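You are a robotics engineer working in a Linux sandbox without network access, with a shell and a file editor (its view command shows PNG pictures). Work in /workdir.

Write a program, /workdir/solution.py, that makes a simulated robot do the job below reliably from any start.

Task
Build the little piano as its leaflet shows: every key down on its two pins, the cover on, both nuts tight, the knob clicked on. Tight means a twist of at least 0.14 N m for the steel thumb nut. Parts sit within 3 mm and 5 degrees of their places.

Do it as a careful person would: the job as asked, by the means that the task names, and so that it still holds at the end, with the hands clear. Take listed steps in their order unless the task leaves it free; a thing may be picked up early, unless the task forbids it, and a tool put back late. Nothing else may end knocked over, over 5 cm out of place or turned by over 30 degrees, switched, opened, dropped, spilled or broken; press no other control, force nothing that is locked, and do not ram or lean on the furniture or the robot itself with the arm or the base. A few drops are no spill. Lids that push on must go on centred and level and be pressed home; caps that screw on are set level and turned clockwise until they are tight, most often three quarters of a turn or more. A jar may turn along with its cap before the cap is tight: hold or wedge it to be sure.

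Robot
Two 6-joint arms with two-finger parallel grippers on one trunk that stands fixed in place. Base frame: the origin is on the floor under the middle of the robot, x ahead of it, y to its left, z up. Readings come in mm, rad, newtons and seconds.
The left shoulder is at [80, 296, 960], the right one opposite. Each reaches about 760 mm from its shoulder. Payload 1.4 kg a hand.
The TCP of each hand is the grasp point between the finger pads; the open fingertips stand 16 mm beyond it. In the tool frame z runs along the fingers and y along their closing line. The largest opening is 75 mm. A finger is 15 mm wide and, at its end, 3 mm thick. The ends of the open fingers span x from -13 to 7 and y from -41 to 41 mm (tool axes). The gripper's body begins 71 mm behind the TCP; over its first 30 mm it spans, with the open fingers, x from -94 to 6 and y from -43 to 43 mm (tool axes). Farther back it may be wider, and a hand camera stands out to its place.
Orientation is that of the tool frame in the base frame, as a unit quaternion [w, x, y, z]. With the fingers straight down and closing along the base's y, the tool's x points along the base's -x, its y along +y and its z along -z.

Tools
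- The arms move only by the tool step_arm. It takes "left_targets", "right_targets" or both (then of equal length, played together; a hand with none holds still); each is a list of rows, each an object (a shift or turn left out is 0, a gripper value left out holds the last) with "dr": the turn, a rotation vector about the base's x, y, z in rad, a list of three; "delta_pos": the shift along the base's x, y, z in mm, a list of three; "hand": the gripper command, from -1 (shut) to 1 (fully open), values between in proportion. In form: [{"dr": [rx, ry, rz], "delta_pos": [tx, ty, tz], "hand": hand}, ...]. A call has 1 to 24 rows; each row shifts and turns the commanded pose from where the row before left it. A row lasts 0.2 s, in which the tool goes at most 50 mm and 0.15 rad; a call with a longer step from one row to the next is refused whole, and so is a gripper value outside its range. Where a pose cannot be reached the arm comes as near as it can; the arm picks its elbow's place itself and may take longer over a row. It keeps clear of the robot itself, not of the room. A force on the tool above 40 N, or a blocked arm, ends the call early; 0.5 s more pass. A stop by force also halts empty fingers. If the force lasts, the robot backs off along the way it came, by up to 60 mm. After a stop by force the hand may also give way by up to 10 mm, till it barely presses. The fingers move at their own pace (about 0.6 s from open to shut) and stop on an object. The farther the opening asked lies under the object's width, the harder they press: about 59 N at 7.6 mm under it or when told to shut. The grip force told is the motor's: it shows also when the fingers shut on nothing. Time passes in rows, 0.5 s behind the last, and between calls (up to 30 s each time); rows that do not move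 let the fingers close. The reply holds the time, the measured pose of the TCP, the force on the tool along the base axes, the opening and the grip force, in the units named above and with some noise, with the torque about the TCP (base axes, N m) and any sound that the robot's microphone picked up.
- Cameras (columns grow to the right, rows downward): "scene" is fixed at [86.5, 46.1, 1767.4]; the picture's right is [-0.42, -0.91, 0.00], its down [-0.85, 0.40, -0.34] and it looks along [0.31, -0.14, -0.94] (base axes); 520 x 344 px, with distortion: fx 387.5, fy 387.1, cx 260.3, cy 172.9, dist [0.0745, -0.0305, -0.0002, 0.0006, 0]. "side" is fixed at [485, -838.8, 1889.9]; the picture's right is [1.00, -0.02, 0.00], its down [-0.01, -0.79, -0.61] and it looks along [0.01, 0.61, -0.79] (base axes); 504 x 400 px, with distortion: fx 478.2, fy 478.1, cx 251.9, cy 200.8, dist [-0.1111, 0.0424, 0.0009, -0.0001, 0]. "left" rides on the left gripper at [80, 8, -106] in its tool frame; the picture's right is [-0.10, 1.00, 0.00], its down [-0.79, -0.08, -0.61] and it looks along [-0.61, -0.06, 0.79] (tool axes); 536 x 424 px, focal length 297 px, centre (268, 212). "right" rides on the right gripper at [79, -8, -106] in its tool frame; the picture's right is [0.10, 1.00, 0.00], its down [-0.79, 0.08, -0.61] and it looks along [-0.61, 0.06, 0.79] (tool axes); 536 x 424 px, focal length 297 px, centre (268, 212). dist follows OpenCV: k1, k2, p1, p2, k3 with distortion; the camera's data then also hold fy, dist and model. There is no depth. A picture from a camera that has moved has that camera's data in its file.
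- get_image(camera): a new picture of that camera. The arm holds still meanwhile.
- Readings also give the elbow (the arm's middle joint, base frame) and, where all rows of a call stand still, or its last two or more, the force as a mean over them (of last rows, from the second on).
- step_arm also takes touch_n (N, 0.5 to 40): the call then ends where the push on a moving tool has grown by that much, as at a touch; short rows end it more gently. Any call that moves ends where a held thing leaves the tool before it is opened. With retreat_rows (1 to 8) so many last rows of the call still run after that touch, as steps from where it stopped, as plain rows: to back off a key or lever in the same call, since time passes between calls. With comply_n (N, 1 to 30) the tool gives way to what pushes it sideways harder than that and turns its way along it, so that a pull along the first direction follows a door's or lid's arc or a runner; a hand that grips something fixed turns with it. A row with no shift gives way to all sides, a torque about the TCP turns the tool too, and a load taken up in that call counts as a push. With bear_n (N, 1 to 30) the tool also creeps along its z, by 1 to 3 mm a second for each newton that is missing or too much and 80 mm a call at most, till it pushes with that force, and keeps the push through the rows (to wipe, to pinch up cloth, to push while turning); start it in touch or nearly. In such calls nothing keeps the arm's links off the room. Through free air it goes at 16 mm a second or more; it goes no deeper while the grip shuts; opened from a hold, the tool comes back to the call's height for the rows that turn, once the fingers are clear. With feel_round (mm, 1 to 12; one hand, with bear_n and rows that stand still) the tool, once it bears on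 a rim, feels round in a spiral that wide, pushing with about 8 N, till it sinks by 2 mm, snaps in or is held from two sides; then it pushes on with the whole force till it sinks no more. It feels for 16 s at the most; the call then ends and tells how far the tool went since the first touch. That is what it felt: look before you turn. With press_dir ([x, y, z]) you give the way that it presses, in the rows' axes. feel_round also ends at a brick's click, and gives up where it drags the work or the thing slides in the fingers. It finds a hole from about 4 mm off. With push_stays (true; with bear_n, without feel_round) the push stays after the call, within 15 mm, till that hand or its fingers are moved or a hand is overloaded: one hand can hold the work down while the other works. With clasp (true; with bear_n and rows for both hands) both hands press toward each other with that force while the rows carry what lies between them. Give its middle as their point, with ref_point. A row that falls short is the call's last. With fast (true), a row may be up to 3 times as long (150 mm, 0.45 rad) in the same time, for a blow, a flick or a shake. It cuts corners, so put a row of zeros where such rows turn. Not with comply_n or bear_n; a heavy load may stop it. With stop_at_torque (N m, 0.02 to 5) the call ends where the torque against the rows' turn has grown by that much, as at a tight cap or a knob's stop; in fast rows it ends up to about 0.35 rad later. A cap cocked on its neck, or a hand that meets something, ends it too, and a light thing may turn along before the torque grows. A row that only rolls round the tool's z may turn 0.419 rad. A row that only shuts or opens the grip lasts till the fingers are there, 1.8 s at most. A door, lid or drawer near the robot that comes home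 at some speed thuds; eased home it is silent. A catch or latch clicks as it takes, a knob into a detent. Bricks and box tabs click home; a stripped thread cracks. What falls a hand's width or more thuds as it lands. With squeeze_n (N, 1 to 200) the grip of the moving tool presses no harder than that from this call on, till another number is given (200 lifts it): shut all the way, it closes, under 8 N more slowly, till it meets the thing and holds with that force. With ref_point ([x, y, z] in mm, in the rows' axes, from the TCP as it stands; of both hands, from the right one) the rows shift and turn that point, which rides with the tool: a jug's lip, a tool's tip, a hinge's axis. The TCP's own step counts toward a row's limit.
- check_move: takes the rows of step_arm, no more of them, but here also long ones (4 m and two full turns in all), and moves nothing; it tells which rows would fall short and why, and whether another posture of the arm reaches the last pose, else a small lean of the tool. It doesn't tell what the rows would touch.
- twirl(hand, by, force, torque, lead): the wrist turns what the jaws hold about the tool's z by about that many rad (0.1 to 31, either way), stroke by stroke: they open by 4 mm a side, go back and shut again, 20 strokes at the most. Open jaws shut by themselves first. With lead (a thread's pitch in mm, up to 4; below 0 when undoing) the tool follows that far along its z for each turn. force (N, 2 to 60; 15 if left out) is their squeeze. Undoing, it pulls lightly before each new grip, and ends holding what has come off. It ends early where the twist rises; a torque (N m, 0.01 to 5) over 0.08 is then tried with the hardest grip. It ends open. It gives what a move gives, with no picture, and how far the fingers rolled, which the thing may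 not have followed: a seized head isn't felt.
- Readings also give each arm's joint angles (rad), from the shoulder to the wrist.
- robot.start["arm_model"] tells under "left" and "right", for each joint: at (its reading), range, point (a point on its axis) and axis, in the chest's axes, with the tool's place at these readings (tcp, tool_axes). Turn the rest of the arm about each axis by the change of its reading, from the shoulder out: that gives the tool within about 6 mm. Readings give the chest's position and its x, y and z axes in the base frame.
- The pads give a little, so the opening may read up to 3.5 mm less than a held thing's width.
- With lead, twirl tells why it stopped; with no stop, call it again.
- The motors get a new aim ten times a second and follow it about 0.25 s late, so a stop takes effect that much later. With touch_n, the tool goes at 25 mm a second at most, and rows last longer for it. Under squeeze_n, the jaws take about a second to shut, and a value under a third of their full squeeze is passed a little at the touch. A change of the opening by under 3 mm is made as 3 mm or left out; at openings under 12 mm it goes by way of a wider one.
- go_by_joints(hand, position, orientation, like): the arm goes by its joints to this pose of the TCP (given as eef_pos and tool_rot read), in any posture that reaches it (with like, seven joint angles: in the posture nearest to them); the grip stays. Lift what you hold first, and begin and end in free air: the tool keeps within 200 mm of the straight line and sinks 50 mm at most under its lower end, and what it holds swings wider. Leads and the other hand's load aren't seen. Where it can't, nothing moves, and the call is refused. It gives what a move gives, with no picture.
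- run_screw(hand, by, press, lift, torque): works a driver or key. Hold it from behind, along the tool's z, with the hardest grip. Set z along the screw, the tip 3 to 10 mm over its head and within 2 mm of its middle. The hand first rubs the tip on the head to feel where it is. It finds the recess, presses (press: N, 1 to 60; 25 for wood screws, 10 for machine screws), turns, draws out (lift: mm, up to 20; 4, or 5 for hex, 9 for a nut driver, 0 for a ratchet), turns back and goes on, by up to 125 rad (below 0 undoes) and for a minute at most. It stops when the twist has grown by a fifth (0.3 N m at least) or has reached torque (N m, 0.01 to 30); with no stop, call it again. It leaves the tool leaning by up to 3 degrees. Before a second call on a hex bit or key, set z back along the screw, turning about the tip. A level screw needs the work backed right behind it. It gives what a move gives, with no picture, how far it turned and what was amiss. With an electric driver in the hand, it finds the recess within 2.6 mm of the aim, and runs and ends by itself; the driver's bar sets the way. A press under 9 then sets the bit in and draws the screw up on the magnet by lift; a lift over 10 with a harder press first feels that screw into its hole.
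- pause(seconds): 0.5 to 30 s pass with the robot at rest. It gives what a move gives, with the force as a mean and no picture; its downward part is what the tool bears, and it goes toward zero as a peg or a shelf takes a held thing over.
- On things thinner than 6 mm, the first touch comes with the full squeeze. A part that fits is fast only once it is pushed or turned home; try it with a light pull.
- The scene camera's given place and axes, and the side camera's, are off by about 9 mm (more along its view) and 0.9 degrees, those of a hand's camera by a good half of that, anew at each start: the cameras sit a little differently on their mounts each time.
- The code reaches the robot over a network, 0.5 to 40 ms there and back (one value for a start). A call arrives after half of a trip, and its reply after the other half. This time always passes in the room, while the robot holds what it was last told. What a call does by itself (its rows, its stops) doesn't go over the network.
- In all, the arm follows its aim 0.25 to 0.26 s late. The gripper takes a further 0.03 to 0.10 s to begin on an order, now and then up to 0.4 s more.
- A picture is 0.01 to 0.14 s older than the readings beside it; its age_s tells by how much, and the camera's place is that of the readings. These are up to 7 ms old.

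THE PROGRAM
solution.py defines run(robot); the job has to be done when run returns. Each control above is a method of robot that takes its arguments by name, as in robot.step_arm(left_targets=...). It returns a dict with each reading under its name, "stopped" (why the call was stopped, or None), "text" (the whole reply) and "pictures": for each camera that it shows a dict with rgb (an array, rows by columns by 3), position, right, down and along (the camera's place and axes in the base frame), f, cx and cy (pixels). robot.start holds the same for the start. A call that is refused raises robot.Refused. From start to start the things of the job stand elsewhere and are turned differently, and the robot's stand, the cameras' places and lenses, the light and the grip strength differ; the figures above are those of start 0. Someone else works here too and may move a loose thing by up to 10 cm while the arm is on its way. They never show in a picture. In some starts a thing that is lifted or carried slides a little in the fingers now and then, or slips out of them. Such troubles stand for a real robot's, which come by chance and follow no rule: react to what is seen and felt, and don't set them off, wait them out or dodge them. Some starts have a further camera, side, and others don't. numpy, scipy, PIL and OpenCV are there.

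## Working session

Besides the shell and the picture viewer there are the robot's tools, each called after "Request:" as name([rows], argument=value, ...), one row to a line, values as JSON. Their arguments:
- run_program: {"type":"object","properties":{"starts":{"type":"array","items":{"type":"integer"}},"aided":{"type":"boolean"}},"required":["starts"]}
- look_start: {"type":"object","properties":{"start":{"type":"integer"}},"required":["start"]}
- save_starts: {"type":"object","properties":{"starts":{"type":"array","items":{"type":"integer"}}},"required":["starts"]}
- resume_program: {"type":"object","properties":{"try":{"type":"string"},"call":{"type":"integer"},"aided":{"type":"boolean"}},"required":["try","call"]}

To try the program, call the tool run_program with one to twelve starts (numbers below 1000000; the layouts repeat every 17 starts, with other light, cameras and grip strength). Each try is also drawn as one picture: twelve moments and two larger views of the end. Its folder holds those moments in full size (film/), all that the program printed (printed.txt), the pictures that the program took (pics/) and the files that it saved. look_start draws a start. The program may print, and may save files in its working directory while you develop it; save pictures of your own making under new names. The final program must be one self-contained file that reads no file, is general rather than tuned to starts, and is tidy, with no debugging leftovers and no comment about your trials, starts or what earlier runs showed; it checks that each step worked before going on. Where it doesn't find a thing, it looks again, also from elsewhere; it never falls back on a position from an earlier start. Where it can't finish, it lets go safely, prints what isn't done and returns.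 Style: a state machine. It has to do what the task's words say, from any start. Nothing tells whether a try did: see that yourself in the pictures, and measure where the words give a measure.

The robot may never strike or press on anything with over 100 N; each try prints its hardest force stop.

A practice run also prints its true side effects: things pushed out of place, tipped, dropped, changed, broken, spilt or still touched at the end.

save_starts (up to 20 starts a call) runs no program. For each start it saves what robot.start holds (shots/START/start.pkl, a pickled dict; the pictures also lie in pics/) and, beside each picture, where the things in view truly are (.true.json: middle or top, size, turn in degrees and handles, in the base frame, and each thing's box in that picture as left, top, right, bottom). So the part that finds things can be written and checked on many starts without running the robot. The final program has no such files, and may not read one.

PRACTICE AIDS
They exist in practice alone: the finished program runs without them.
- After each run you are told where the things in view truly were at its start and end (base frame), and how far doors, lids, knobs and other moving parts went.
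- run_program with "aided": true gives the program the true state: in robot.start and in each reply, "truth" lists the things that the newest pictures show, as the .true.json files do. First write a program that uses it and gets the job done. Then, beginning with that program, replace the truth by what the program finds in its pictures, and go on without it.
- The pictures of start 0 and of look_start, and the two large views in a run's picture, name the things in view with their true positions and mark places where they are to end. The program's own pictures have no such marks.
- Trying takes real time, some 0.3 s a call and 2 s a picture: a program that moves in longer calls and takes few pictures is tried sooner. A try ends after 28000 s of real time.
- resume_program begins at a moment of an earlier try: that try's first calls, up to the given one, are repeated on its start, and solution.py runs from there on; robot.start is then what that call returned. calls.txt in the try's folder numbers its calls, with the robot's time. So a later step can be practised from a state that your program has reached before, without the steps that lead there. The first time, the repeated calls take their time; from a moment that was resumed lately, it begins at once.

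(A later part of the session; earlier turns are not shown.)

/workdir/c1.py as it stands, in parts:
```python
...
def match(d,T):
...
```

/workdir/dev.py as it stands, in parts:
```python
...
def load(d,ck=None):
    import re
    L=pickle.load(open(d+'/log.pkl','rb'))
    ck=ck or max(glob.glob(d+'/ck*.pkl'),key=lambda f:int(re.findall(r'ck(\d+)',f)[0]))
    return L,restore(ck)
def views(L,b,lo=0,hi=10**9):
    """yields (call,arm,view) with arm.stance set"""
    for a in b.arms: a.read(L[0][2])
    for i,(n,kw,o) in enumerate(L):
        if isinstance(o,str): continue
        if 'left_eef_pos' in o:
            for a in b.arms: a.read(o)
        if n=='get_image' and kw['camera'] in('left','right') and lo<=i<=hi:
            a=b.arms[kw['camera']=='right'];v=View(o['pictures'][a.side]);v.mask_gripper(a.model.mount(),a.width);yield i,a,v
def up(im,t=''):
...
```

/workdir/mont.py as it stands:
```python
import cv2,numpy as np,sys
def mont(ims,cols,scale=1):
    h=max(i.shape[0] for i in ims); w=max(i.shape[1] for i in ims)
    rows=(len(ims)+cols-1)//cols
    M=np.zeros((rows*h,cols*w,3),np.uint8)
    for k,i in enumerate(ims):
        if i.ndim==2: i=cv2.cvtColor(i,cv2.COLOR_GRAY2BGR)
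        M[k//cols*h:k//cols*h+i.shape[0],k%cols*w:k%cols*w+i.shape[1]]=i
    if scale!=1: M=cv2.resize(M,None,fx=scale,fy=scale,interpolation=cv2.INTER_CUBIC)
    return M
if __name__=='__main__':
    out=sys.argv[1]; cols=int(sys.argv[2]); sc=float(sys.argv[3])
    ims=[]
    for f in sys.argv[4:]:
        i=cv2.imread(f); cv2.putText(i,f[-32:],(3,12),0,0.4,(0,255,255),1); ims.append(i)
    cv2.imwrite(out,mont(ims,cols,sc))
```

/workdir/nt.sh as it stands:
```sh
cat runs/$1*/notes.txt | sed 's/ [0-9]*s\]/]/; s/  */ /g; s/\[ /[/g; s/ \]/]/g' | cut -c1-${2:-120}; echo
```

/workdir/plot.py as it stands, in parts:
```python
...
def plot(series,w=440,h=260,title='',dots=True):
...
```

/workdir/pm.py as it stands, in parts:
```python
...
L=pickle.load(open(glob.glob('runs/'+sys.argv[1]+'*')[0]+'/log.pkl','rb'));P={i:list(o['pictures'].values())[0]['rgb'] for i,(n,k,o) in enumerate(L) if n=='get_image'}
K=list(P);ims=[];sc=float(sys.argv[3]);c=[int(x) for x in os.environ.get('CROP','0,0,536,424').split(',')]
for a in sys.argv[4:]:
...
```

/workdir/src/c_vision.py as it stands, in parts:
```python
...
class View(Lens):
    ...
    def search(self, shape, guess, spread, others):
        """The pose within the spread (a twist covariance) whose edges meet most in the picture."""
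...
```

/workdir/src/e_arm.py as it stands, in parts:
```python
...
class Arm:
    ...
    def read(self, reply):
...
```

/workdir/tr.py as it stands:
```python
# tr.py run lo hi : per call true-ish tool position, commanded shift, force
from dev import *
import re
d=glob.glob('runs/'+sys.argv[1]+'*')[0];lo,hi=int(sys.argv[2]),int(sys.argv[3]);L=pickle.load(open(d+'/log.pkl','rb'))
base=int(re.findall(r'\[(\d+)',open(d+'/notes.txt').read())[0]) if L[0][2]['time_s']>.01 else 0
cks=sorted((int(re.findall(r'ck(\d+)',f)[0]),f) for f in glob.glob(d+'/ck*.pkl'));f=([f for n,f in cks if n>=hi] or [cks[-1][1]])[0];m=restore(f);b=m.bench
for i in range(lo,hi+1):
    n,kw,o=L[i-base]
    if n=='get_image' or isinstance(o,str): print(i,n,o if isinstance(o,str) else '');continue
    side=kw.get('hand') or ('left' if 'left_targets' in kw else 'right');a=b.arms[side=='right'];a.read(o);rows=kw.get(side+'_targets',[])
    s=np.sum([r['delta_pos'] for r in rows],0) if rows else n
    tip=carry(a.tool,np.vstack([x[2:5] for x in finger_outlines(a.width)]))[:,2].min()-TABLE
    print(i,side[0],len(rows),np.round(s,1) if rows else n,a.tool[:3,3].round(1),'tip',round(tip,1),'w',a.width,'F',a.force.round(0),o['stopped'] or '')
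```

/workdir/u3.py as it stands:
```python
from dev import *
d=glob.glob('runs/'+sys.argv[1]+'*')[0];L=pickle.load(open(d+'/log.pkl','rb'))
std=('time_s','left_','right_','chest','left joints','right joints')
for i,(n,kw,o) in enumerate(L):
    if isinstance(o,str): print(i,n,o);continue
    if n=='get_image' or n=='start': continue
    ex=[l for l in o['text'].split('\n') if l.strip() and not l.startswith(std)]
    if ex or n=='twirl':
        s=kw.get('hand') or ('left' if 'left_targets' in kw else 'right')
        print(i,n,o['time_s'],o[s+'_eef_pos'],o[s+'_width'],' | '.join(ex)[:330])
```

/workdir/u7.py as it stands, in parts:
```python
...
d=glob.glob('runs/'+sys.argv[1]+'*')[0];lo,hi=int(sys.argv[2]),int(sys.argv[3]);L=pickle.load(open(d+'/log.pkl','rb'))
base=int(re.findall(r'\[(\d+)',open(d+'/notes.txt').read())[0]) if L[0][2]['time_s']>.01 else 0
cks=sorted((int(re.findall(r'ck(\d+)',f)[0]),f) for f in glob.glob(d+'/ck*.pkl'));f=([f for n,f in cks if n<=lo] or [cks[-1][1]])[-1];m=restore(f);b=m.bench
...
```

```bash
cd /workdir && cat > pm2.py <<'E'
# pm2.py cols scale run:lo-hi[:n] ... ; env CROP
from dev import *
ims=[];sc=float(sys.argv[2]);c=[int(x) for x in os.environ.get('CROP','0,0,536,424').split(',')]
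for a in sys.argv[3:]:
    p=a.split(':');d=glob.glob('runs/*'+p[0])[-1] if not p[0].startswith('0') else glob.glob('runs/'+p[0]+'*')[0]
    import re
    L=pickle.load(open(d+'/log.pkl','rb'));base=int(re.findall(r'\[(\d+)',open(d+'/notes.txt').read())[0]) if L[0][2]['time_s']>.01 else 0
    lo,hi=map(int,p[1].split('-'));K=[i for i in range(lo,min(hi+1,len(L)+base)) if L[i-base][0]=='get_image' and L[i-base][1]['camera'] in('left','right')]
    if len(p)>2: K=[K[j] for j in np.linspace(0,len(K)-1,int(p[2])).astype(int)]
    for i in K:
        rgb=list(L[i-base][2]['pictures'].values())[0]['rgb']
        im=cv2.rotate((255*(rgb[...,::-1]/255)**.75).astype(np.uint8),cv2.ROTATE_180)[c[1]:c[3],c[0]:c[2]];im=cv2.resize(im,None,fx=sc,fy=sc,interpolation=cv2.INTER_CUBIC);cv2.putText(im,f'{p[0][-2:]} {i}',(3,14),0,.5,(0,255,255),1);ims.append(im)
cv2.imwrite('v/a.png',mont(ims,int(sys.argv[1])))
E
CROP=170,100,370,330 python pm2.py 5 1.6 020_start34:980-1023 020_start37:680-720 020_start43:1070-1110
```

```text
(no output)
```

View /workdir/v/a.png

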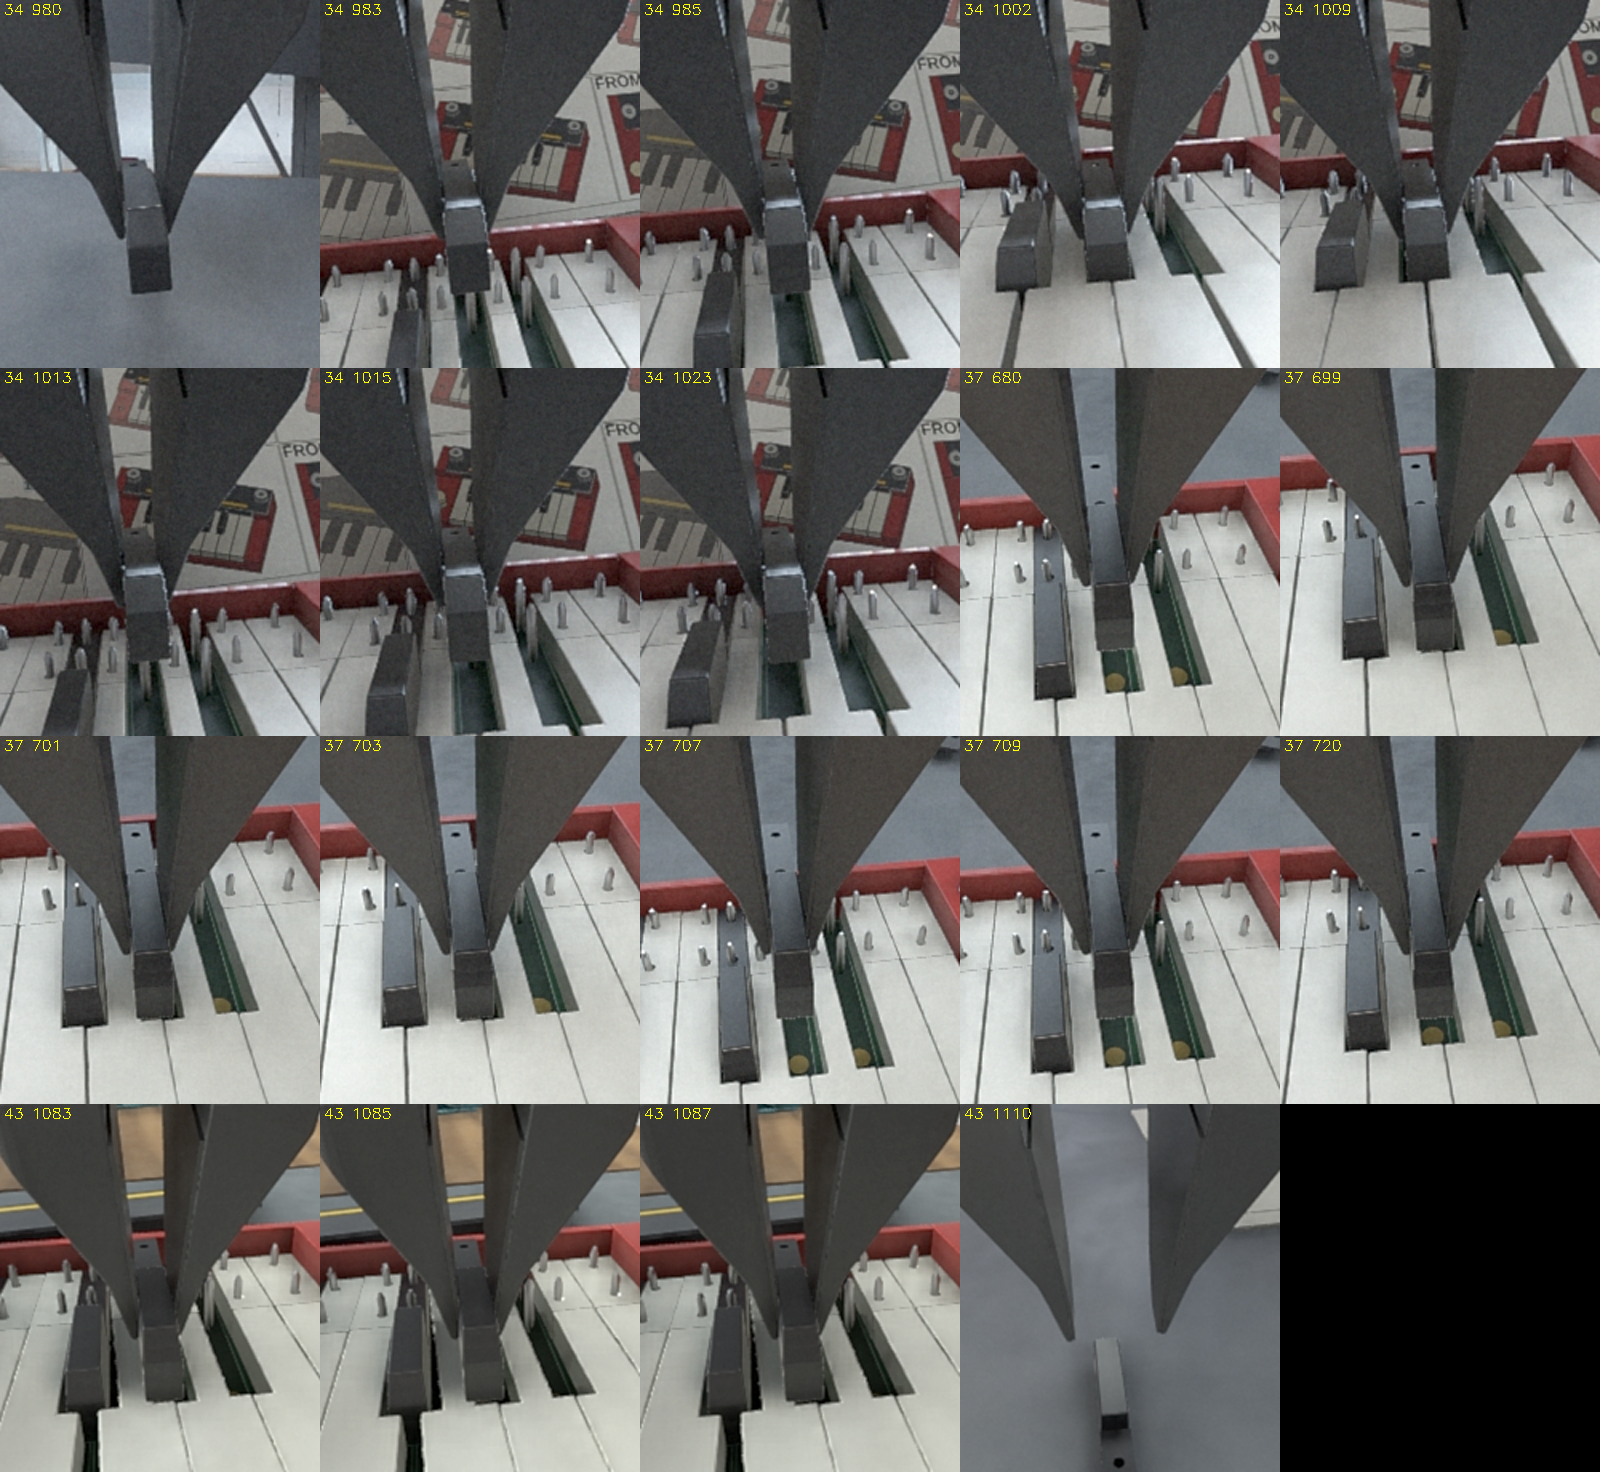

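```bash
cd /workdir && bash nt.sh 020_start43 110 | grep -B8 -A8 -m1 "slipped" | cut -c1-110; bash nt.sh 020_start34 110 | grep -B6 -A4 -m1 "slipped"; bash nt.sh 020_start38 110 | grep -B12 -m1 "slipped"; for r in 34 43 38; do python u3.py 020_start$r | grep -i "left the tool\|heard" | cut -c1-150 | head -5; done
```

```text
[246] held [0.1 -0.4 0.3 0.3 -0.1 -0.] 7.8 1
[246] height [-0.3 -0.3 9.7 -0. -0.3 -0.1] [0.4 9.7] [1.8 0.2 -1.2]
[251] touch -0.21
[252] == ck 252 CHOOSE 2
[252] MOUNT white key E/B [367. 82.] -45 L at [3. -47. 19.] yaw 90 tilt 35 
[268] grasp w 13.3 off [-0.8 0. -0.4]
[270] held [0.3 0.4 -0.1 0.1 0. -0.3] 13.3 5
[271] stopped: step_arm stopped in row 5 (left hand): the held thing left the tool; the commanded pose is now 
[272] TROUBLE SET_DOWN 2 the white key E/B slipped out of the fingers
[279] survey True [] 17
[280] == ck 280 CHOOSE 2
[280] MOUNT white key E/B [364. 86.] -60 L at [3. -47. 19.] yaw 90 tilt 35 
[300] grasp w 13.3 off [-0.1 -0.5 -0.7]
[302] held [0.2 0.1 0.1 -0.1 -0.2 -0.2] 13.3 4
[305] held [0. -1.1 0.4 0. -0.1 -0.2] 13.3 2
[307] held [0.1 -1. 0.4 0.1 -0.3 -0.2] 13.3 2
[325] held [0.2 -0.8 0.3 0.1 -0.3 -0.2] 13.3 1
[1281] case [391. 46.] -90
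[1282] == ck 1282 CHOOSE 13
[1282] FERRY cover [613. -142.] 48 R at [5. 0. 20.] yaw 0 tilt 35 [581. -72.]
[1296] grasp w 49.0 off [-0.5 1.3 0.6]
[1298] held [0.3 0. -0.2 -0. -0.2 0.3] 49.0 1
[1299] stopped: step_arm stopped in row 7 (right hand): the held thing left the tool; the commanded pose is no
[1300] TROUBLE FERRY 13 the cover slipped out of the fingers
[1305] survey True [] 17
[1306] == ck 1306 CHOOSE 13
[1306] FERRY cover [605. -143.] 42 R at [-26. 0. 20.] yaw 0 tilt 35 [574. -67.]
[1323] grasp w 49.0 off [0.1 0.1 0.5]
[875] held [-0.5 1.1 0.4 -1.6 0. 0.4] 9.3 2
[875] height [0.1 2.1 7.9 -1.1 0.3 -0.2] [2.1 8.2] [-0.5 -1.2 -3.1]
[880] touch 0.72
[881] == ck 881 CHOOSE 13
[881] MOVE_CASE [517. 90.] -49 to [397. 30.] -94 L at [-104. 86. 43.] yaw 90 tilt 12
[899] grasp w 36.5 off [-0.2 0.2 -0.6]
[911] case [400. 29.] -94
[912] == ck 912 CHOOSE 13
[912] MOUNT cover [715. -215.] 177 R at [67. -0. 20.] yaw 180 tilt 35 
[933] grasp w 49.3 off [1.1 -0.6 -2.2]
[935] held [0.2 0.7 0. 0.2 0.1 -0.7] 49.3 1
[936] stopped: step_arm stopped in row 5 (right hand): the held thing left the tool; the commanded pose is now
[937] TROUBLE SET_DOWN 13 the cover slipped out of the fingers
1299 step_arm 2311.3 [617.6, -127.5, 851.9] 0.0 stopped in row 7 (right hand): the held thing left the tool; the commanded pose is now the measured on
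271 step_arm 594.0 [365.6, 71.7, 841.1] 0.0 stopped in row 5 (left hand): the held thing left the tool; the commanded pose is now the measured one
656 step_arm 1069.3 [482.8, 128.0, 817.6] 0.0 stopped in row 8 (left hand): the held thing left the tool; the commanded pose is now the measured one
936 step_arm 1438.2 [637.0, -209.3, 838.4] 0.0 stopped in row 5 (right hand): the held thing left the tool; the commanded pose is now the measured one
```

```bash
cd /workdir && python - <<'E'
import glob,re,numpy as np
np.set_printoptions(suppress=True,precision=1,linewidth=150)
for f in sorted(glob.glob('runs/020*/notes.txt')):
    cur=None;seq=[];out=[];n=0
    def flush():
        if len(seq)>1:
            a=np.array(seq);d=a[:4]-a[0]
            if np.abs(d[:,:3]).max()>1.5 or np.abs(d[:,3:]).max()>1.5 or np.abs(a[0,:3]).max()>2.5: out.append(f'{cur} {a[0][[0,2,4]]}->{a[np.abs(d).max(1).argmax()][[0,1,2,4]]}')
    for l in open(f):
        m=re.match(r'\[(\d+) \d+s\] (MOUNT|FERRY) (\w+)',l)
        if m: flush();cur=m[1]+m[2][0]+m[3][:3];seq=[];n+=1
        m=re.search(r'held \[(.*?)\]',l)
        if m: seq.append([float(x) for x in m[1].split()])
    flush();print(f[9:16],n,'; '.join(out))
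E
```

```text
start34 31 872Mbla [ 0.1 -0.7  0.1]->[ 0.5  1.   1.3 -0.2]; 957Mbla [-0.3  0.5 -0.1]->[-0.1  2.2  3.1  0.1]; 1102Mbla [0.1 0.  0. ]->[-0.   2.3  2.2 -0.2]
start37 27 
start38 30 347Fwhi [ 0.1 -0.3  0.1]->[ 0.2 -0.4 -0.4 -0.1]; 702Mbla [0.6 0.1 0.1]->[ 0.4  1.9  0.6 -0.2]
start39 9 
start40 9 
start41 0 
start42 33 
start43 32 621Fwhi [ 0.1  2.8 -0.3]->[-0.1  1.1  2.8 -0.3]; 749Mbla [0.4 0.4 0. ]->[ 0.1  2.1  2.5 -0. ]
start44 8 391Fcov [-0.2  0.3 -0.1]->[ 1.6  1.3  2.  -1.3]
start45 7 
start46 14 
start48 0 
```

```bash
cd /workdir && python - <<'E'
import glob,re,numpy as np
np.set_printoptions(suppress=True,precision=1,linewidth=150)
for f in sorted(glob.glob('runs/020*/notes.txt')):
    cur=None;seq=[];out=[];n=0
    def flush():
        if len(seq)>1 and 'bla' not in cur:
            a=np.array(seq);d=a[:,1:]-a[0,1:];k=np.abs(d).max(1).argmax()
            if np.abs(d).max()>1.3: out.append(f'{cur}@{a[k,0]:.0f} {d[k]}')
    for l in open(f):
        m=re.match(r'\[(\d+) \d+s\] (MOUNT|FERRY) (\w+)',l)
        if m: flush();cur=m[1]+m[2][0]+m[3][:3];seq=[];n+=1
        m=re.search(r'\[(\d+).*held \[(.*?)\]',l)
        if m: seq.append([int(m[1])]+[float(x) for x in m[2].split()])
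    flush();print(f[9:16],n,re.sub(' +',' ','; '.join(out)))
E
bash nt.sh 020_start43 110 | awk -F'[][]' '$2>=615 && $2<=665' | cut -c1-100; python tr.py 020_start43 652 658
```

```text
start34 31 
start37 27 
start38 30 347Fwhi@369 [ 0.1 -0.6 -0.1 -1.9 -0.2 -0.3]
start39 9 
start40 9 
start41 0 
start42 33 611Mwhi@688 [ 0.1 0.1 -2.5 -4.4 0.4 0.2]
start43 32 
start44 8 391Fcov@410 [ 1.8 0.7 1.7 0.2 -1.2 0.3]
start45 7 
start46 14 
start48 0 
[615] held [0.2 0.1 0.3 0.4 -0.1 -0.3] 7.4 3
[615] height [-0.1 0. 7.8 0.1 -0. 0.] [0.1 7.9] [1.2 1.1 -0.8]
[620] touch 0.05
[621] == ck 621 CHOOSE 6
[621] FERRY white key E/B [695. -152.] -31 R at [0. -48. 20.] yaw 96 tilt 47 [499. -31.]
[635] grasp w 13.3 off [1. 1.3 3.6]
[637] held [0.1 1.9 2.8 -1.3 -0.3 0.2] 13.3 1
[640] held [-0.1 1.1 2.8 -1.2 -0.3 0.2] 13.3 3
[654] laid
[655] == ck 655 CHOOSE 6
[655] MOUNT white key E/B [500. -30.] -125 L at [3. -46. 20.] yaw 90 tilt 24 
652 r 2 [0 0 0] [490.5 -29.3 756.6] tip 3.2 w 27.4 F [-0. -1. -0.] 
653 r 9 [ 0.1 -0.1 35.5] [489.8 -29.8 785.2] tip 31.7 w 27.4 F [ 1.  1. -1.] 
654 get_image 
655 r 0 pause [489.9 -29.8 785.3] tip 31.8 w 27.4 F [ 1.  0. -1.] 
656 r 24 [-205.2 -385.   203.6] [ 286.8 -408.8  997.5] tip 243.1 w 27.4 F [ 1. -0.  1.] 
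657 r 4 [0. 0. 0.] [ 286.8 -408.8  997.5] tip 243.1 w 27.4 F [ 1. -0.  1.] 
658 l 24 [ 210.  -449.7 -160.3] [496.8 -27.5 835.9] tip 81.3 w 28.1 F [ 0. -1.  1.] 
```

```bash
cd /workdir && bash nt.sh 020_start38 110 | awk -F'[][]' '$2>=630 && $2<=690' | cut -c1-100; python tr.py 020_start38 651 658;  bash nt.sh 020_start42 110 | awk -F'[][]' '$2>=645 && $2<=690' | cut -c1-100; CROP=120,100,420,424 python pm2.py 5 1.05 020_start38:640-665 020_start42:630-690
```

```text
[646] held [-0.1 -0.3 1. 0. 0.1 0.] 9.3 3
[646] height [0.3 -1.2 13.1 0.7 -0.2 -0.] [1.2 13.2] [-1.5 0.1 -7.7]
[647] rock
[651] held [-0. 1. 0.7 0. -0.1 0.3] 9.3 3
[651] height [-0.1 0.2 9.5 1. -0.5 -0.2] [0.3 9.7] [-0.8 -0.2 -7.9]
[656] stopped: step_arm stopped in row 8 (left hand): the held thing left the tool; the commanded po
[657] touch 1.16
[658] == ck 658 CHOOSE 9
[658] MOUNT black key [505. 298.] -61 L at [0. -40. 20.] yaw 90 tilt 12 
[674] grasp w 9.3 off [-0.4 0.4 -0.2]
[676] held [-0. 1.1 0.2 -0. -0. -0.1] 9.3 0
[678] held [-0.1 1.1 0.1 -0.4 0.1 -0.] 9.3 2
[680] held [-0.1 1.2 0.1 -0.3 0. 0.] 9.3 2
651 get_image 
652 l 2 [0 0 0] [479.6 132.7 782.2] tip 27.7 w 16.5 F [ 0. -0.  0.] 
653 l 7 [ 0.5  0.1 24.2] [475.8 134.  789.6] tip 35.2 w 16.5 F [-0.  0. -1.] 
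654 l 7 [5.3 4.7 9.7] [478.9 132.7 801.7] tip 47.4 w 7.8 F [-2.  0. -1.] 
655 l 12 [  4.6   2.1 -22.7] [479.2 132.7 789.9] tip 35.5 w 7.8 F [-3. -1.  2.] 
656 l 8 [-4.6 -1.9 36.7] [481.2 133.1 815.4] tip 61.2 w 0.0 F [-1. -0. -1.] stopped in row 8 (left hand): the held thing left the tool; the commanded pose is now the measured one
657 r 0 pause [ 286.9 -408.   996.4] tip 242.1 w 0.0 F [ 0. -0.  0.] 
658 r 0 pause [ 286.9 -408.   996.4] tip 242.1 w 0.0 F [-0.  0. -0.] 
[657] held [0.1 0.9 0.7 0.3 0.1 -0.2] 13.5 1
[657] height [-0.1 0.2 12.6 0.1 -0. 0.] [0.2 12.7] [1.2 1.4 -7.4]
[658] rock
[659] held [0.1 0.9 0.7 0.3 0.1 -0.2] 13.5 2
[659] height [-0.1 0.1 12.6 0. 0.1 -1.] [0.3 12.6] [-0.2 0.8 -7.4]
[660] rock
[661] held [0.1 0.8 0.6 0.2 0. -0.2] 13.5 2
[661] height [-0.1 0.2 12.6 0.1 0.1 -1.] [0.4 12.6] [-0. 0.8 -7.3]
[666] orbit 3.0
[669] orbit 4.5
[672] touch 9.54
[685] TROUBLE SET_DOWN 6 the white key E/B stuck 10 mm over its seat
[688] held [0.1 0.6 -2.2 -4.4 0.4 0.1] 13.7 1
```

View /workdir/v/a.png

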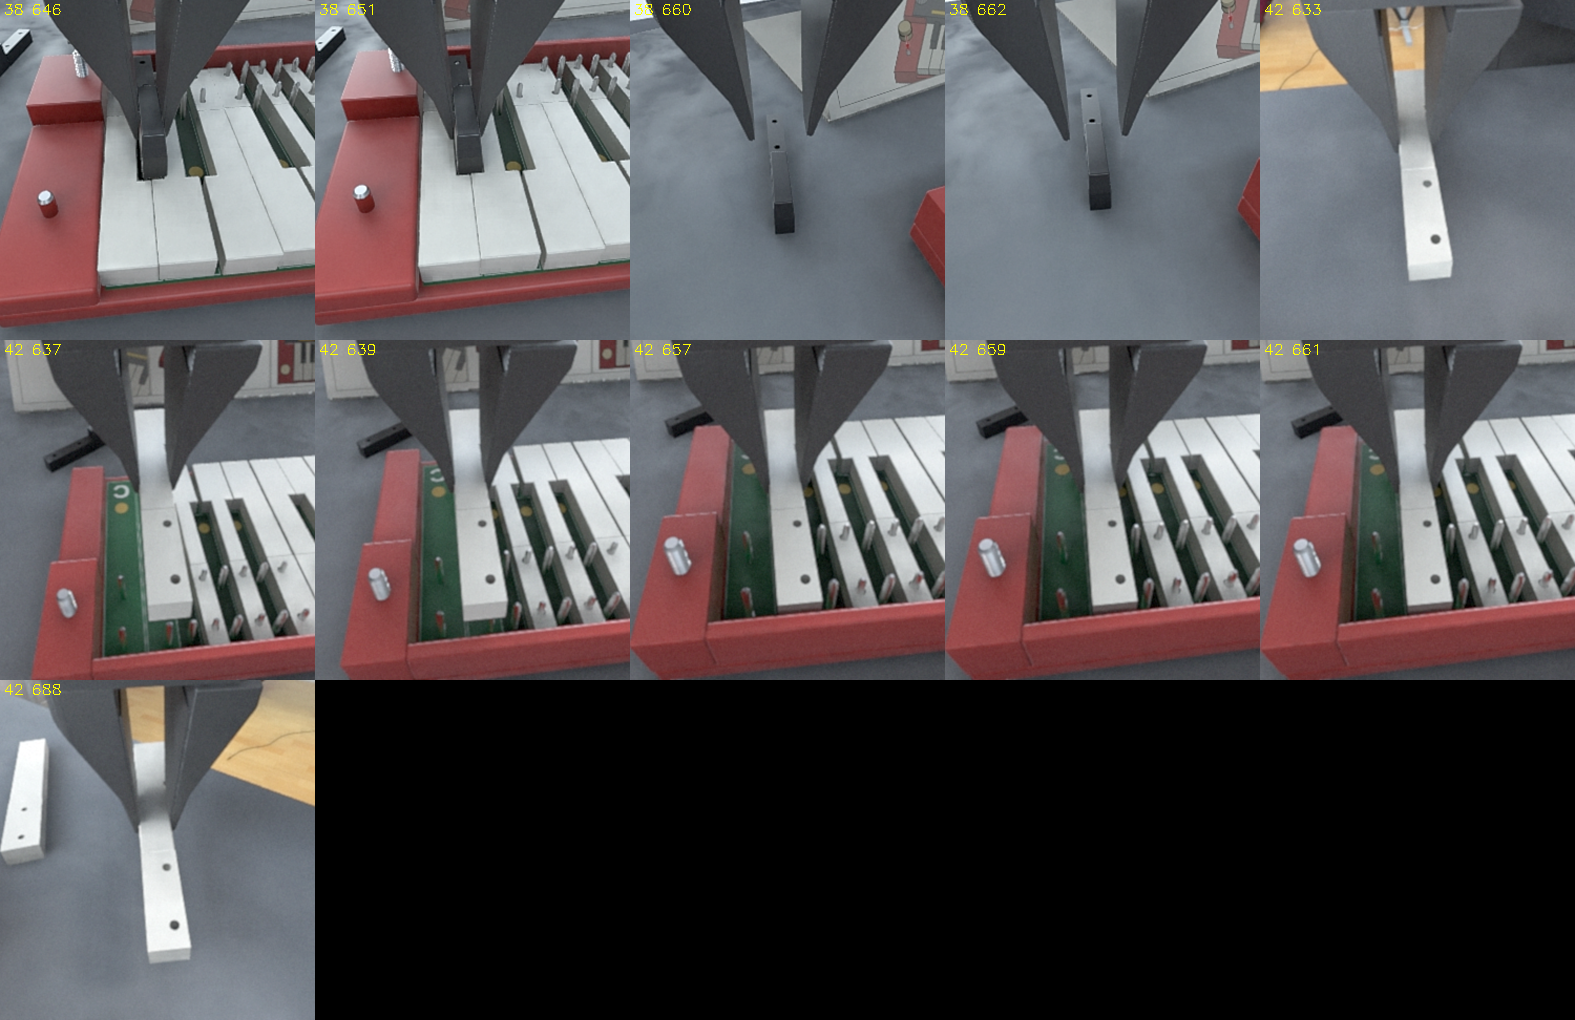

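```bash
cd /workdir && bash nt.sh 020_start48 120 | sed -n '4,12p'; python tr.py 020_start48 112 124; echo; bash nt.sh 020_start41 120 | grep -B3 -m2 TROUBLE; python tr.py 020_start41 213 228;  CROP=0,0,536,424 python pm2.py 3 1 020_start48:110-125 020_start41:210-262 020_start44:440-466
```

```text
[79] == ck 79 CHOOSE 13
[79] MOVE_CASE [532. 62.] -47 to [532. 62.] -47 L at [-104. 86. 43.] yaw 90 tilt 12
[98] grasp w 36.7 off [-0. -0.4 -0.3]
[102] case [532. 62.] -47
[103] == ck 103 CHOOSE 13
[103] MOVE_CASE [532. 62.] -47 to [532. 62.] -47 L at [-104. 86. 43.] yaw 90 tilt 12
[119] grasp w 36.7 off [0.1 0.3 -1.4]
[123] case [532. 62.] -47
[124] == ck 124 CHOOSE 13
112 l 2 [ 0.  -0.  -2.2] [484.4 149.4 789.7] tip 35.3 w 50.7 F [ 1. -0.  1.] 
113 l 2 [-0.1  0.  -1.8] [483.9 149.9 786.5] tip 32.2 w 50.7 F [0. 0. 1.] 
114 l 2 [ 0.1 -0.3 -1.3] [484.1 149.8 786.1] tip 31.8 w 50.7 F [0. 0. 1.] 
115 l 2 [ 0.  -0.2 -1.3] [484.  149.8 785.5] tip 31.2 w 50.7 F [ 0. -0.  0.] 
116 l 2 [ 0.1 -0.2 -1.3] [484.2 149.7 784.1] tip 29.9 w 50.7 F [-4.  2.  2.] 
117 l 2 [-0.  -0.2 -1.3] [484.2 149.7 783.8] tip 29.6 w 50.7 F [-0.  0.  1.] 
118 l 2 [-0.  -0.2 -1.3] [484.2 149.8 783.3] tip 29.0 w 50.4 F [-0.  1.  0.] 
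119 l 2 [0 0 0] [484.4 149.5 781.3] tip 27.0 w 36.7 F [-1.  1.  1.] 
120 l 2 [0.7 0.  4.5] [484.3 149.6 781.6] tip 27.2 w 36.7 F [ 1.  0. -1.] 
121 l 2 [0 0 0] [483.9 149.7 781.7] tip 27.4 w 50.4 F [-0.  1.  0.] 
122 l 9 [ 0.4  0.1 35.6] [482.5 150.3 812.2] tip 57.7 w 50.7 F [ 0. -0. -1.] 
123 get_image 
124 r 0 pause [ 286.7 -408.5 1000. ] tip 245.7 w 5.0 F [0. 0. 0.] 

[241] case [527. 139.] -46
[242] == ck 242 CHOOSE 13
[242] MOVE_CASE [527. 139.] -46 to [527. 139.] -46 L at [-104. 86. 43.] yaw 90 tilt 12
[258] TROUBLE MOVE_CASE 13 the fingers did not get down beside the case
--
[346] case [526. 140.] -46
[347] == ck 347 CHOOSE 13
[347] MOVE_CASE [526. 140.] -46 to [526. 140.] -46 L at [-104. 86. 43.] yaw 90 tilt 12
[365] TROUBLE MOVE_CASE 13 the fingers did not get down beside the case
213 l 2 [-0.2 -0.3 -1.3] [476.8 226.6 783.8] tip 29.5 w 50.7 F [-5.  0.  1.] 
214 l 2 [ 0.4 -0.4 -0.4] [476.5 226.6 782.8] tip 28.5 w 50.7 F [-2.  0.  1.] 
215 l 2 [0 0 0] [477.3 226.2 782.6] tip 28.3 w 36.7 F [-2.  1.  0.] 
216 l 2 [1.1 0.4 3.3] [477.3 226.1 782.8] tip 28.5 w 36.7 F [-1.  0. -1.] 
217 l 2 [0 0 0] [476.9 226.2 783. ] tip 28.7 w 50.7 F [-1.  0. -0.] 
218 l 9 [ 0.2  0.3 35.4] [475.7 226.2 814.4] tip 59.9 w 50.7 F [-1.  0. -2.] 
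219 get_image 
220 r 0 pause [ 285.1 -408.7 1000.3] tip 246.0 w 3.6 F [1. 0. 0.] 
221 l 4 [0.4 1.6 5.2] [476.1 226.1 821.1] tip 66.8 w 50.7 F [-1.  0. -1.] 
222 get_image 
223 l 6 [  0.1   0.3 -19.9] [479.2 225.9 808. ] tip 53.5 w 50.7 F [ 1. -0.  1.] 
224 get_image 
225 l 2 [-0.8  0.3 -4. ] [478.4 226.1 804. ] tip 49.5 w 50.7 F [-0.  0. -1.] 
226 l 2 [-0.3  0.2 -4. ] [478.  226.2 800.3] tip 45.8 w 50.7 F [ 0. -0.  1.] 
227 l 2 [-0.2  0.2 -4. ] [478.4 226.2 796.6] tip 42.1 w 50.7 F [ 0.  0. -0.] 
228 l 2 [-0.4  0.2 -3.4] [476.8 226.3 792.1] tip 37.8 w 50.7 F [ 0. -0.  1.] 
```

```bash
cd /workdir && cat > w1.py <<'E'
from dev import *
import matplotlib;matplotlib.use('Agg');import matplotlib.pyplot as plt
fig,ax=plt.subplots(3,4,figsize=(16,10));ax=ax.ravel()
for k,d in enumerate(sorted(glob.glob('runs/020*'))):
    L=pickle.load(open(d+'/log.pkl','rb'));aim={s:np.array(L[0][2][s+'_eef_pos'],float) for s in('left','right')};P=[];prev={}
    for i,(n,kw,o) in enumerate(L):
        if n!='step_arm' or isinstance(o,str): continue
        s='left' if 'left_targets' in kw else 'right';rows=kw[s+'_targets'];dz=np.sum([r['delta_pos'] for r in rows],0);aim[s]=aim[s]+dz;p=np.array(o[s+'_eef_pos'])
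        if o['stopped'] or 'short' in o['text'] or 'reach' in o['text']: aim[s]=p.copy()
        r=np.hypot(p[0]-60,abs(p[1])-300 if (p[1]>0)==(s=='left') else abs(p[1])+300)
        if len(rows)==2 and -4.1<dz[2]<-1.2 and s in prev and prev[s][2]-p[2]>0.8: P.append((r,aim[s][2]-p[2],s=='left',0))
        if len(rows)>4 and dz[2]>20 and np.hypot(*dz[:2])<10: P.append((r,aim[s][2]-p[2],s=='left',1))
        prev[s]=p
    P=np.array(P)
    for s,c in((1,'b'),(0,'r')):
        for u,mk in((0,'.'),(1,'+')): Q=P[(P[:,2]==s)&(P[:,3]==u)];ax[k].plot(Q[:,0],Q[:,1],c+mk,ms=3)
    ax[k].set_title(d[5:]);ax[k].set_ylim(-12,25);ax[k].grid()
plt.tight_layout();plt.savefig('v/a.png',dpi=80)
E
python w1.py; python tr.py 020_start48 240 251 | cut -c1-90
```

```text
240 l 2 [ 0.7 -1.2  4.4] [483.4 149.4 783.6] tip 29.3 w 36.7 F [ 4. -1. -2.] 
241 l 2 [0 0 0] [483.2 149.6 782.8] tip 28.5 w 50.4 F [ 2. -0.  0.] 
242 l 9 [ 0.2  0.2 35.4] [482.6 149.7 814.7] tip 60.3 w 50.7 F [-0.  0. -1.] 
243 get_image 
244 r 0 pause [ 285.6 -408.4 1000. ] tip 245.7 w 5.0 F [0. 0. 0.] 
245 l 4 [0.3 0.1 5.1] [482.1 150.  820.3] tip 65.8 w 50.7 F [ 0.  0. -1.] 
246 get_image 
247 l 6 [  0.2   0.2 -19.7] [486.  148.6 809.4] tip 54.7 w 50.7 F [-1.  0.  1.] 
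248 get_image 
249 l 2 [-1.3  0.6 -4. ] [484.7 149.2 805.2] tip 50.6 w 50.7 F [ 0. -1.  0.] 
250 l 2 [-0.6  0.3 -4. ] [483.5 149.3 801.4] tip 46.8 w 50.7 F [-5.  2.  2.] 
251 l 2 [ 0.   0.3 -4. ] [484.7 149.  799. ] tip 44.4 w 50.7 F [ 3. -1. -0.] Traceback (most recent call last):
  File "/workdir/w1.py", line 2, in <module>
    import matplotlib;matplotlib.use('Agg');import matplotlib.pyplot as plt
    ^^^^^^^^^^^^^^^^^
ModuleNotFoundError: No module named 'matplotlib'
```

View /workdir/v/a.png

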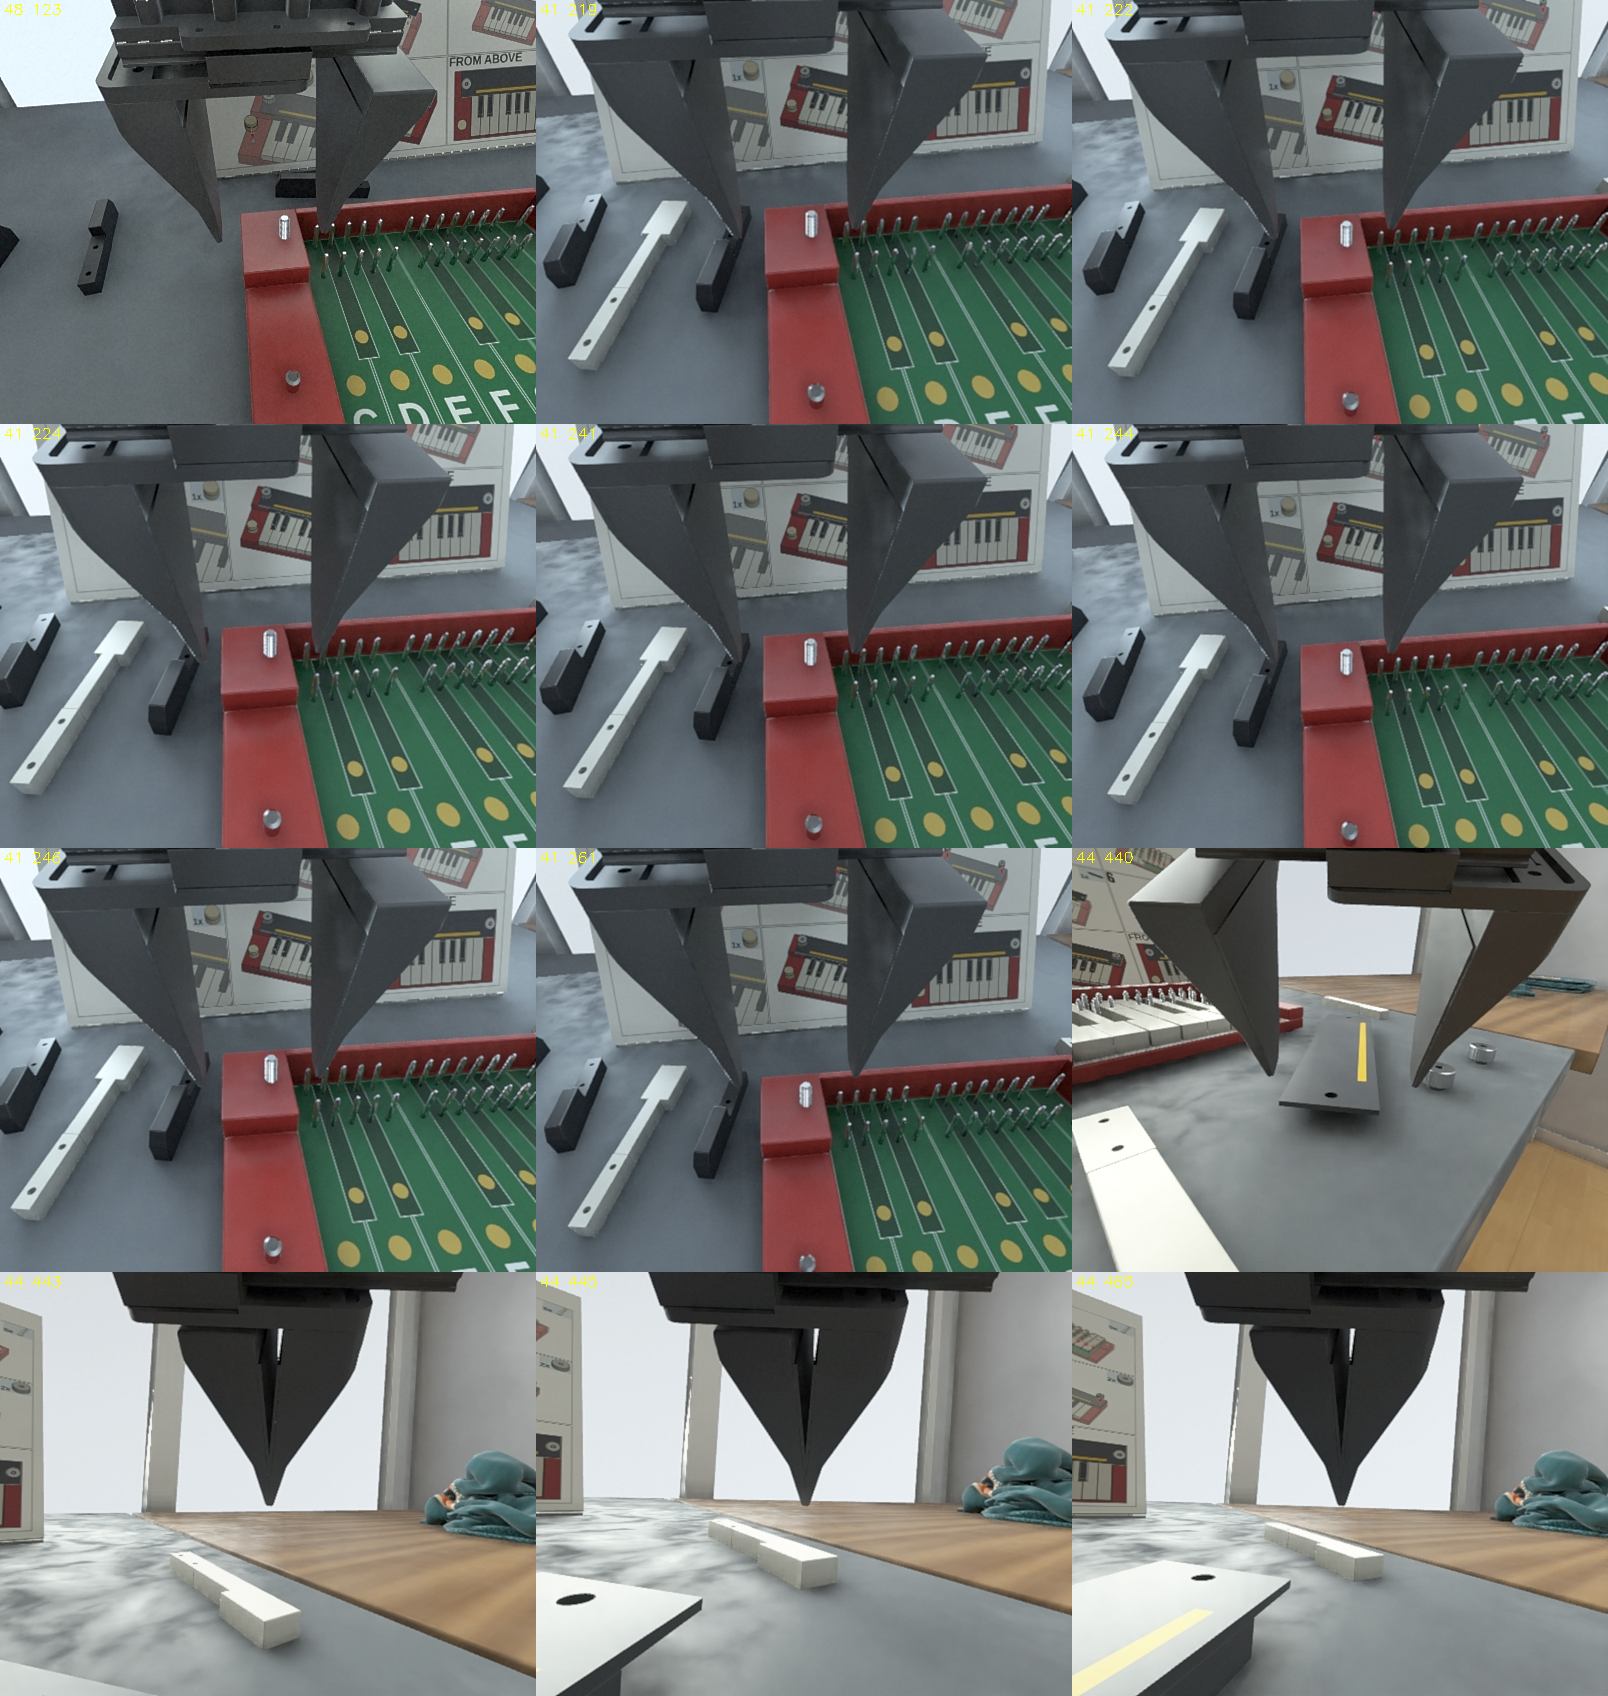

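```bash
cd /workdir && bash nt.sh 020_start44 110 | awk -F'[][]' '$2>=385 && $2<=570' | grep -v "held\|== ck"| cut -c1-110; python tr.py 020_start44 442 465 | cut -c1-100 | sed 's/  */ /g'; for r in 39 40 46 45; do bash nt.sh 020_start$r 110 | grep -A1 "FETCH c\|FETCH w" | grep -v "^--" | head -8; done
```

```text
[390] laid
[391] FERRY cover [708. -211.] 45 R at [-100. 0. 20.] yaw -0 tilt 35 [559. -218.]
[405] grasp w 49.2 off [0.1 -0.6 -1.2]
[440] laid
[441] FETCH white key E/B [763. -241.] -47 R at [-5. -93. 25.] yaw 49 tilt 52 [-42. 15. 0.]
[465] TROUBLE FETCH 6 the white key E/B is not where it was
[497] survey True [] 17
[498] FETCH white key E/B [762. -241.] -47 R at [-5. -93. 25.] yaw 49 tilt 52 [-42. -15. 0.]
[530] TROUBLE FETCH 6 the white key E/B is not where it was
[535] survey True [] 17
[536] FETCH white key E/B [762. -241.] -47 R at [-5. -93. 25.] yaw 49 tilt 52 [-42. -15. 0.]
[560] TROUBLE FETCH 6 the white key E/B is not where it was
[565] survey True [] 17
[566] FETCH white key E/B [763. -241.] -46 R at [-5. -93. 25.] yaw 49 tilt 52 [-42. 15. 0.]
442 r 23 [270.7 -64.8 19.8] [ 722.3 -275.5 808.4] tip 55.7 w 0.0 F [-1. 0. 1.] 
443 get_image 
444 r 8 [ -0.3 -1.1 -22. ] [ 721.3 -275.4 785.4] tip 32.6 w 0.0 F [-1. 0. 1.] 
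445 get_image 
446 r 2 [-0.4 -0.3 -4.1] [ 721.2 -275.4 782. ] tip 29.2 w 0.0 F [ 0. 0. -0.] 
447 r 2 [-0.3 -0. -4.1] [ 721.1 -275. 777.9] tip 25.1 w 0.0 F [ 5. 1. -2.] 
448 r 2 [-0.3 0.2 -3.5] [ 721.3 -275.1 775. ] tip 22.2 w 0.0 F [-2. 0. 1.] 
449 r 2 [-0.4 0.2 -2.8] [ 720.2 -274.6 772. ] tip 19.2 w 0.0 F [ 4. -1. -0.] 
450 r 2 [ 0.2 0.1 -2. ] [ 719.7 -274.9 770.4] tip 17.6 w 0.0 F [-2. -1. 1.] 
451 r 2 [ 0.4 0.2 -1.6] [ 719.8 -275.1 767.1] tip 14.3 w 0.0 F [-2. -0. 1.] 
452 r 2 [ 0.4 0.3 -0.5] [ 719.8 -275.1 767.1] tip 14.3 w 0.0 F [-3. -1. 2.] 
453 r 2 [ 0.4 0.3 -0.5] [ 721.2 -275.1 767.2] tip 14.4 w 0.0 F [-2. 0. 1.] 
454 r 2 [-0.4 0.3 -0.5] [ 721.6 -275.1 765.5] tip 12.7 w 0.0 F [-2. -0. 0.] 
455 r 2 [-0.6 0.3 -0.5] [ 721.6 -274.9 765.5] tip 12.7 w 0.0 F [-0. 1. 1.] 
456 r 2 [-0.6 0.2 -0.5] [ 722.1 -275. 765.2] tip 12.4 w 0.0 F [1. 0. 0.] 
457 r 2 [-0.8 0.3 -0.5] [ 722.1 -275. 765.1] tip 12.3 w 0.0 F [ 1. -1. 2.] 
458 r 2 [-0.8 0.3 -0.5] [ 722.3 -275.1 765. ] tip 12.3 w 0.0 F [2. 0. 0.] 
459 r 2 [ -0. -0. -12.3] [ 725. -275.1 764.6] tip 12.0 w 0.0 F [1. 1. 1.] 
460 r 8 [-16.9 6.2 0.6] [ 713.6 -269.4 764.6] tip 12.1 w 0.0 F [4. 0. 1.] 
461 r 2 [-0. -0. -0.5] [ 713.3 -269.5 764.1] tip 11.6 w 0.0 F [2. 0. 1.] 
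462 r 7 [-17.7 4.7 0. ] [ 690.2 -266.5 753.1] tip 0.4 w 0.0 F [ 3. -1. 0.] 
463 r 2 [ 7.6 -3. 2.8] [ 692.6 -266.8 755. ] tip 2.4 w 0.0 F [-0. -1. 0.] 
464 r 9 [ 2.3 -1.5 42.1] [ 692.8 -266.5 789.4] tip 36.8 w 0.0 F [ 2. 0. -1.] 
465 get_image 
[293] FETCH cover [722. 34.] 53 R at [-80. 3. 25.] yaw 60 tilt 44 [-75. -27. 0.]
[316] pulled [726. 36.] 55
[317] FETCH cover [726. 36.] 55 L at [-72. 5. 24.] yaw 8 tilt 52 [-80. 0. 0.]
[349] pulled [695. 20.] 43
[347] FETCH white key D/G/A [470. -177.] -47 R at [2. -84. 25.] yaw 60 tilt 0 [23. -39. 0.]
[383] pulled [490. -212.] -45
[384] FETCH white key D/G/A [490. -212.] -45 R at [1. -87. 27.] yaw 53 tilt 20 [-8. -44. 0.]
[411] pulled [488. -243.] -44
[412] FETCH white key D/G/A [488. -243.] -44 R at [1. -87. 27.] yaw 48 tilt 20 [34. 29. 0.]
[414] TROUBLE FETCH 13 the white key D/G/A does not lie as planned
[452] FETCH white key D/G/A [409. -122.] -158 R at [-1. -88. 27.] yaw -168 tilt 20 [23. -39. 0.]
[491] pulled [435. -162.] -159
[292] FETCH cover [724. -163.] -33 R at [-79. -9. 28.] yaw 50 tilt 44 [-75. 27. 0.]
[314] pulled [723. -162.] -32
[245] FETCH cover [739. -59.] -63 L at [-86. -7. 24.] yaw 129 tilt 52 [-75. 27. 0.]
[274] pulled [684. -29.] -54
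```

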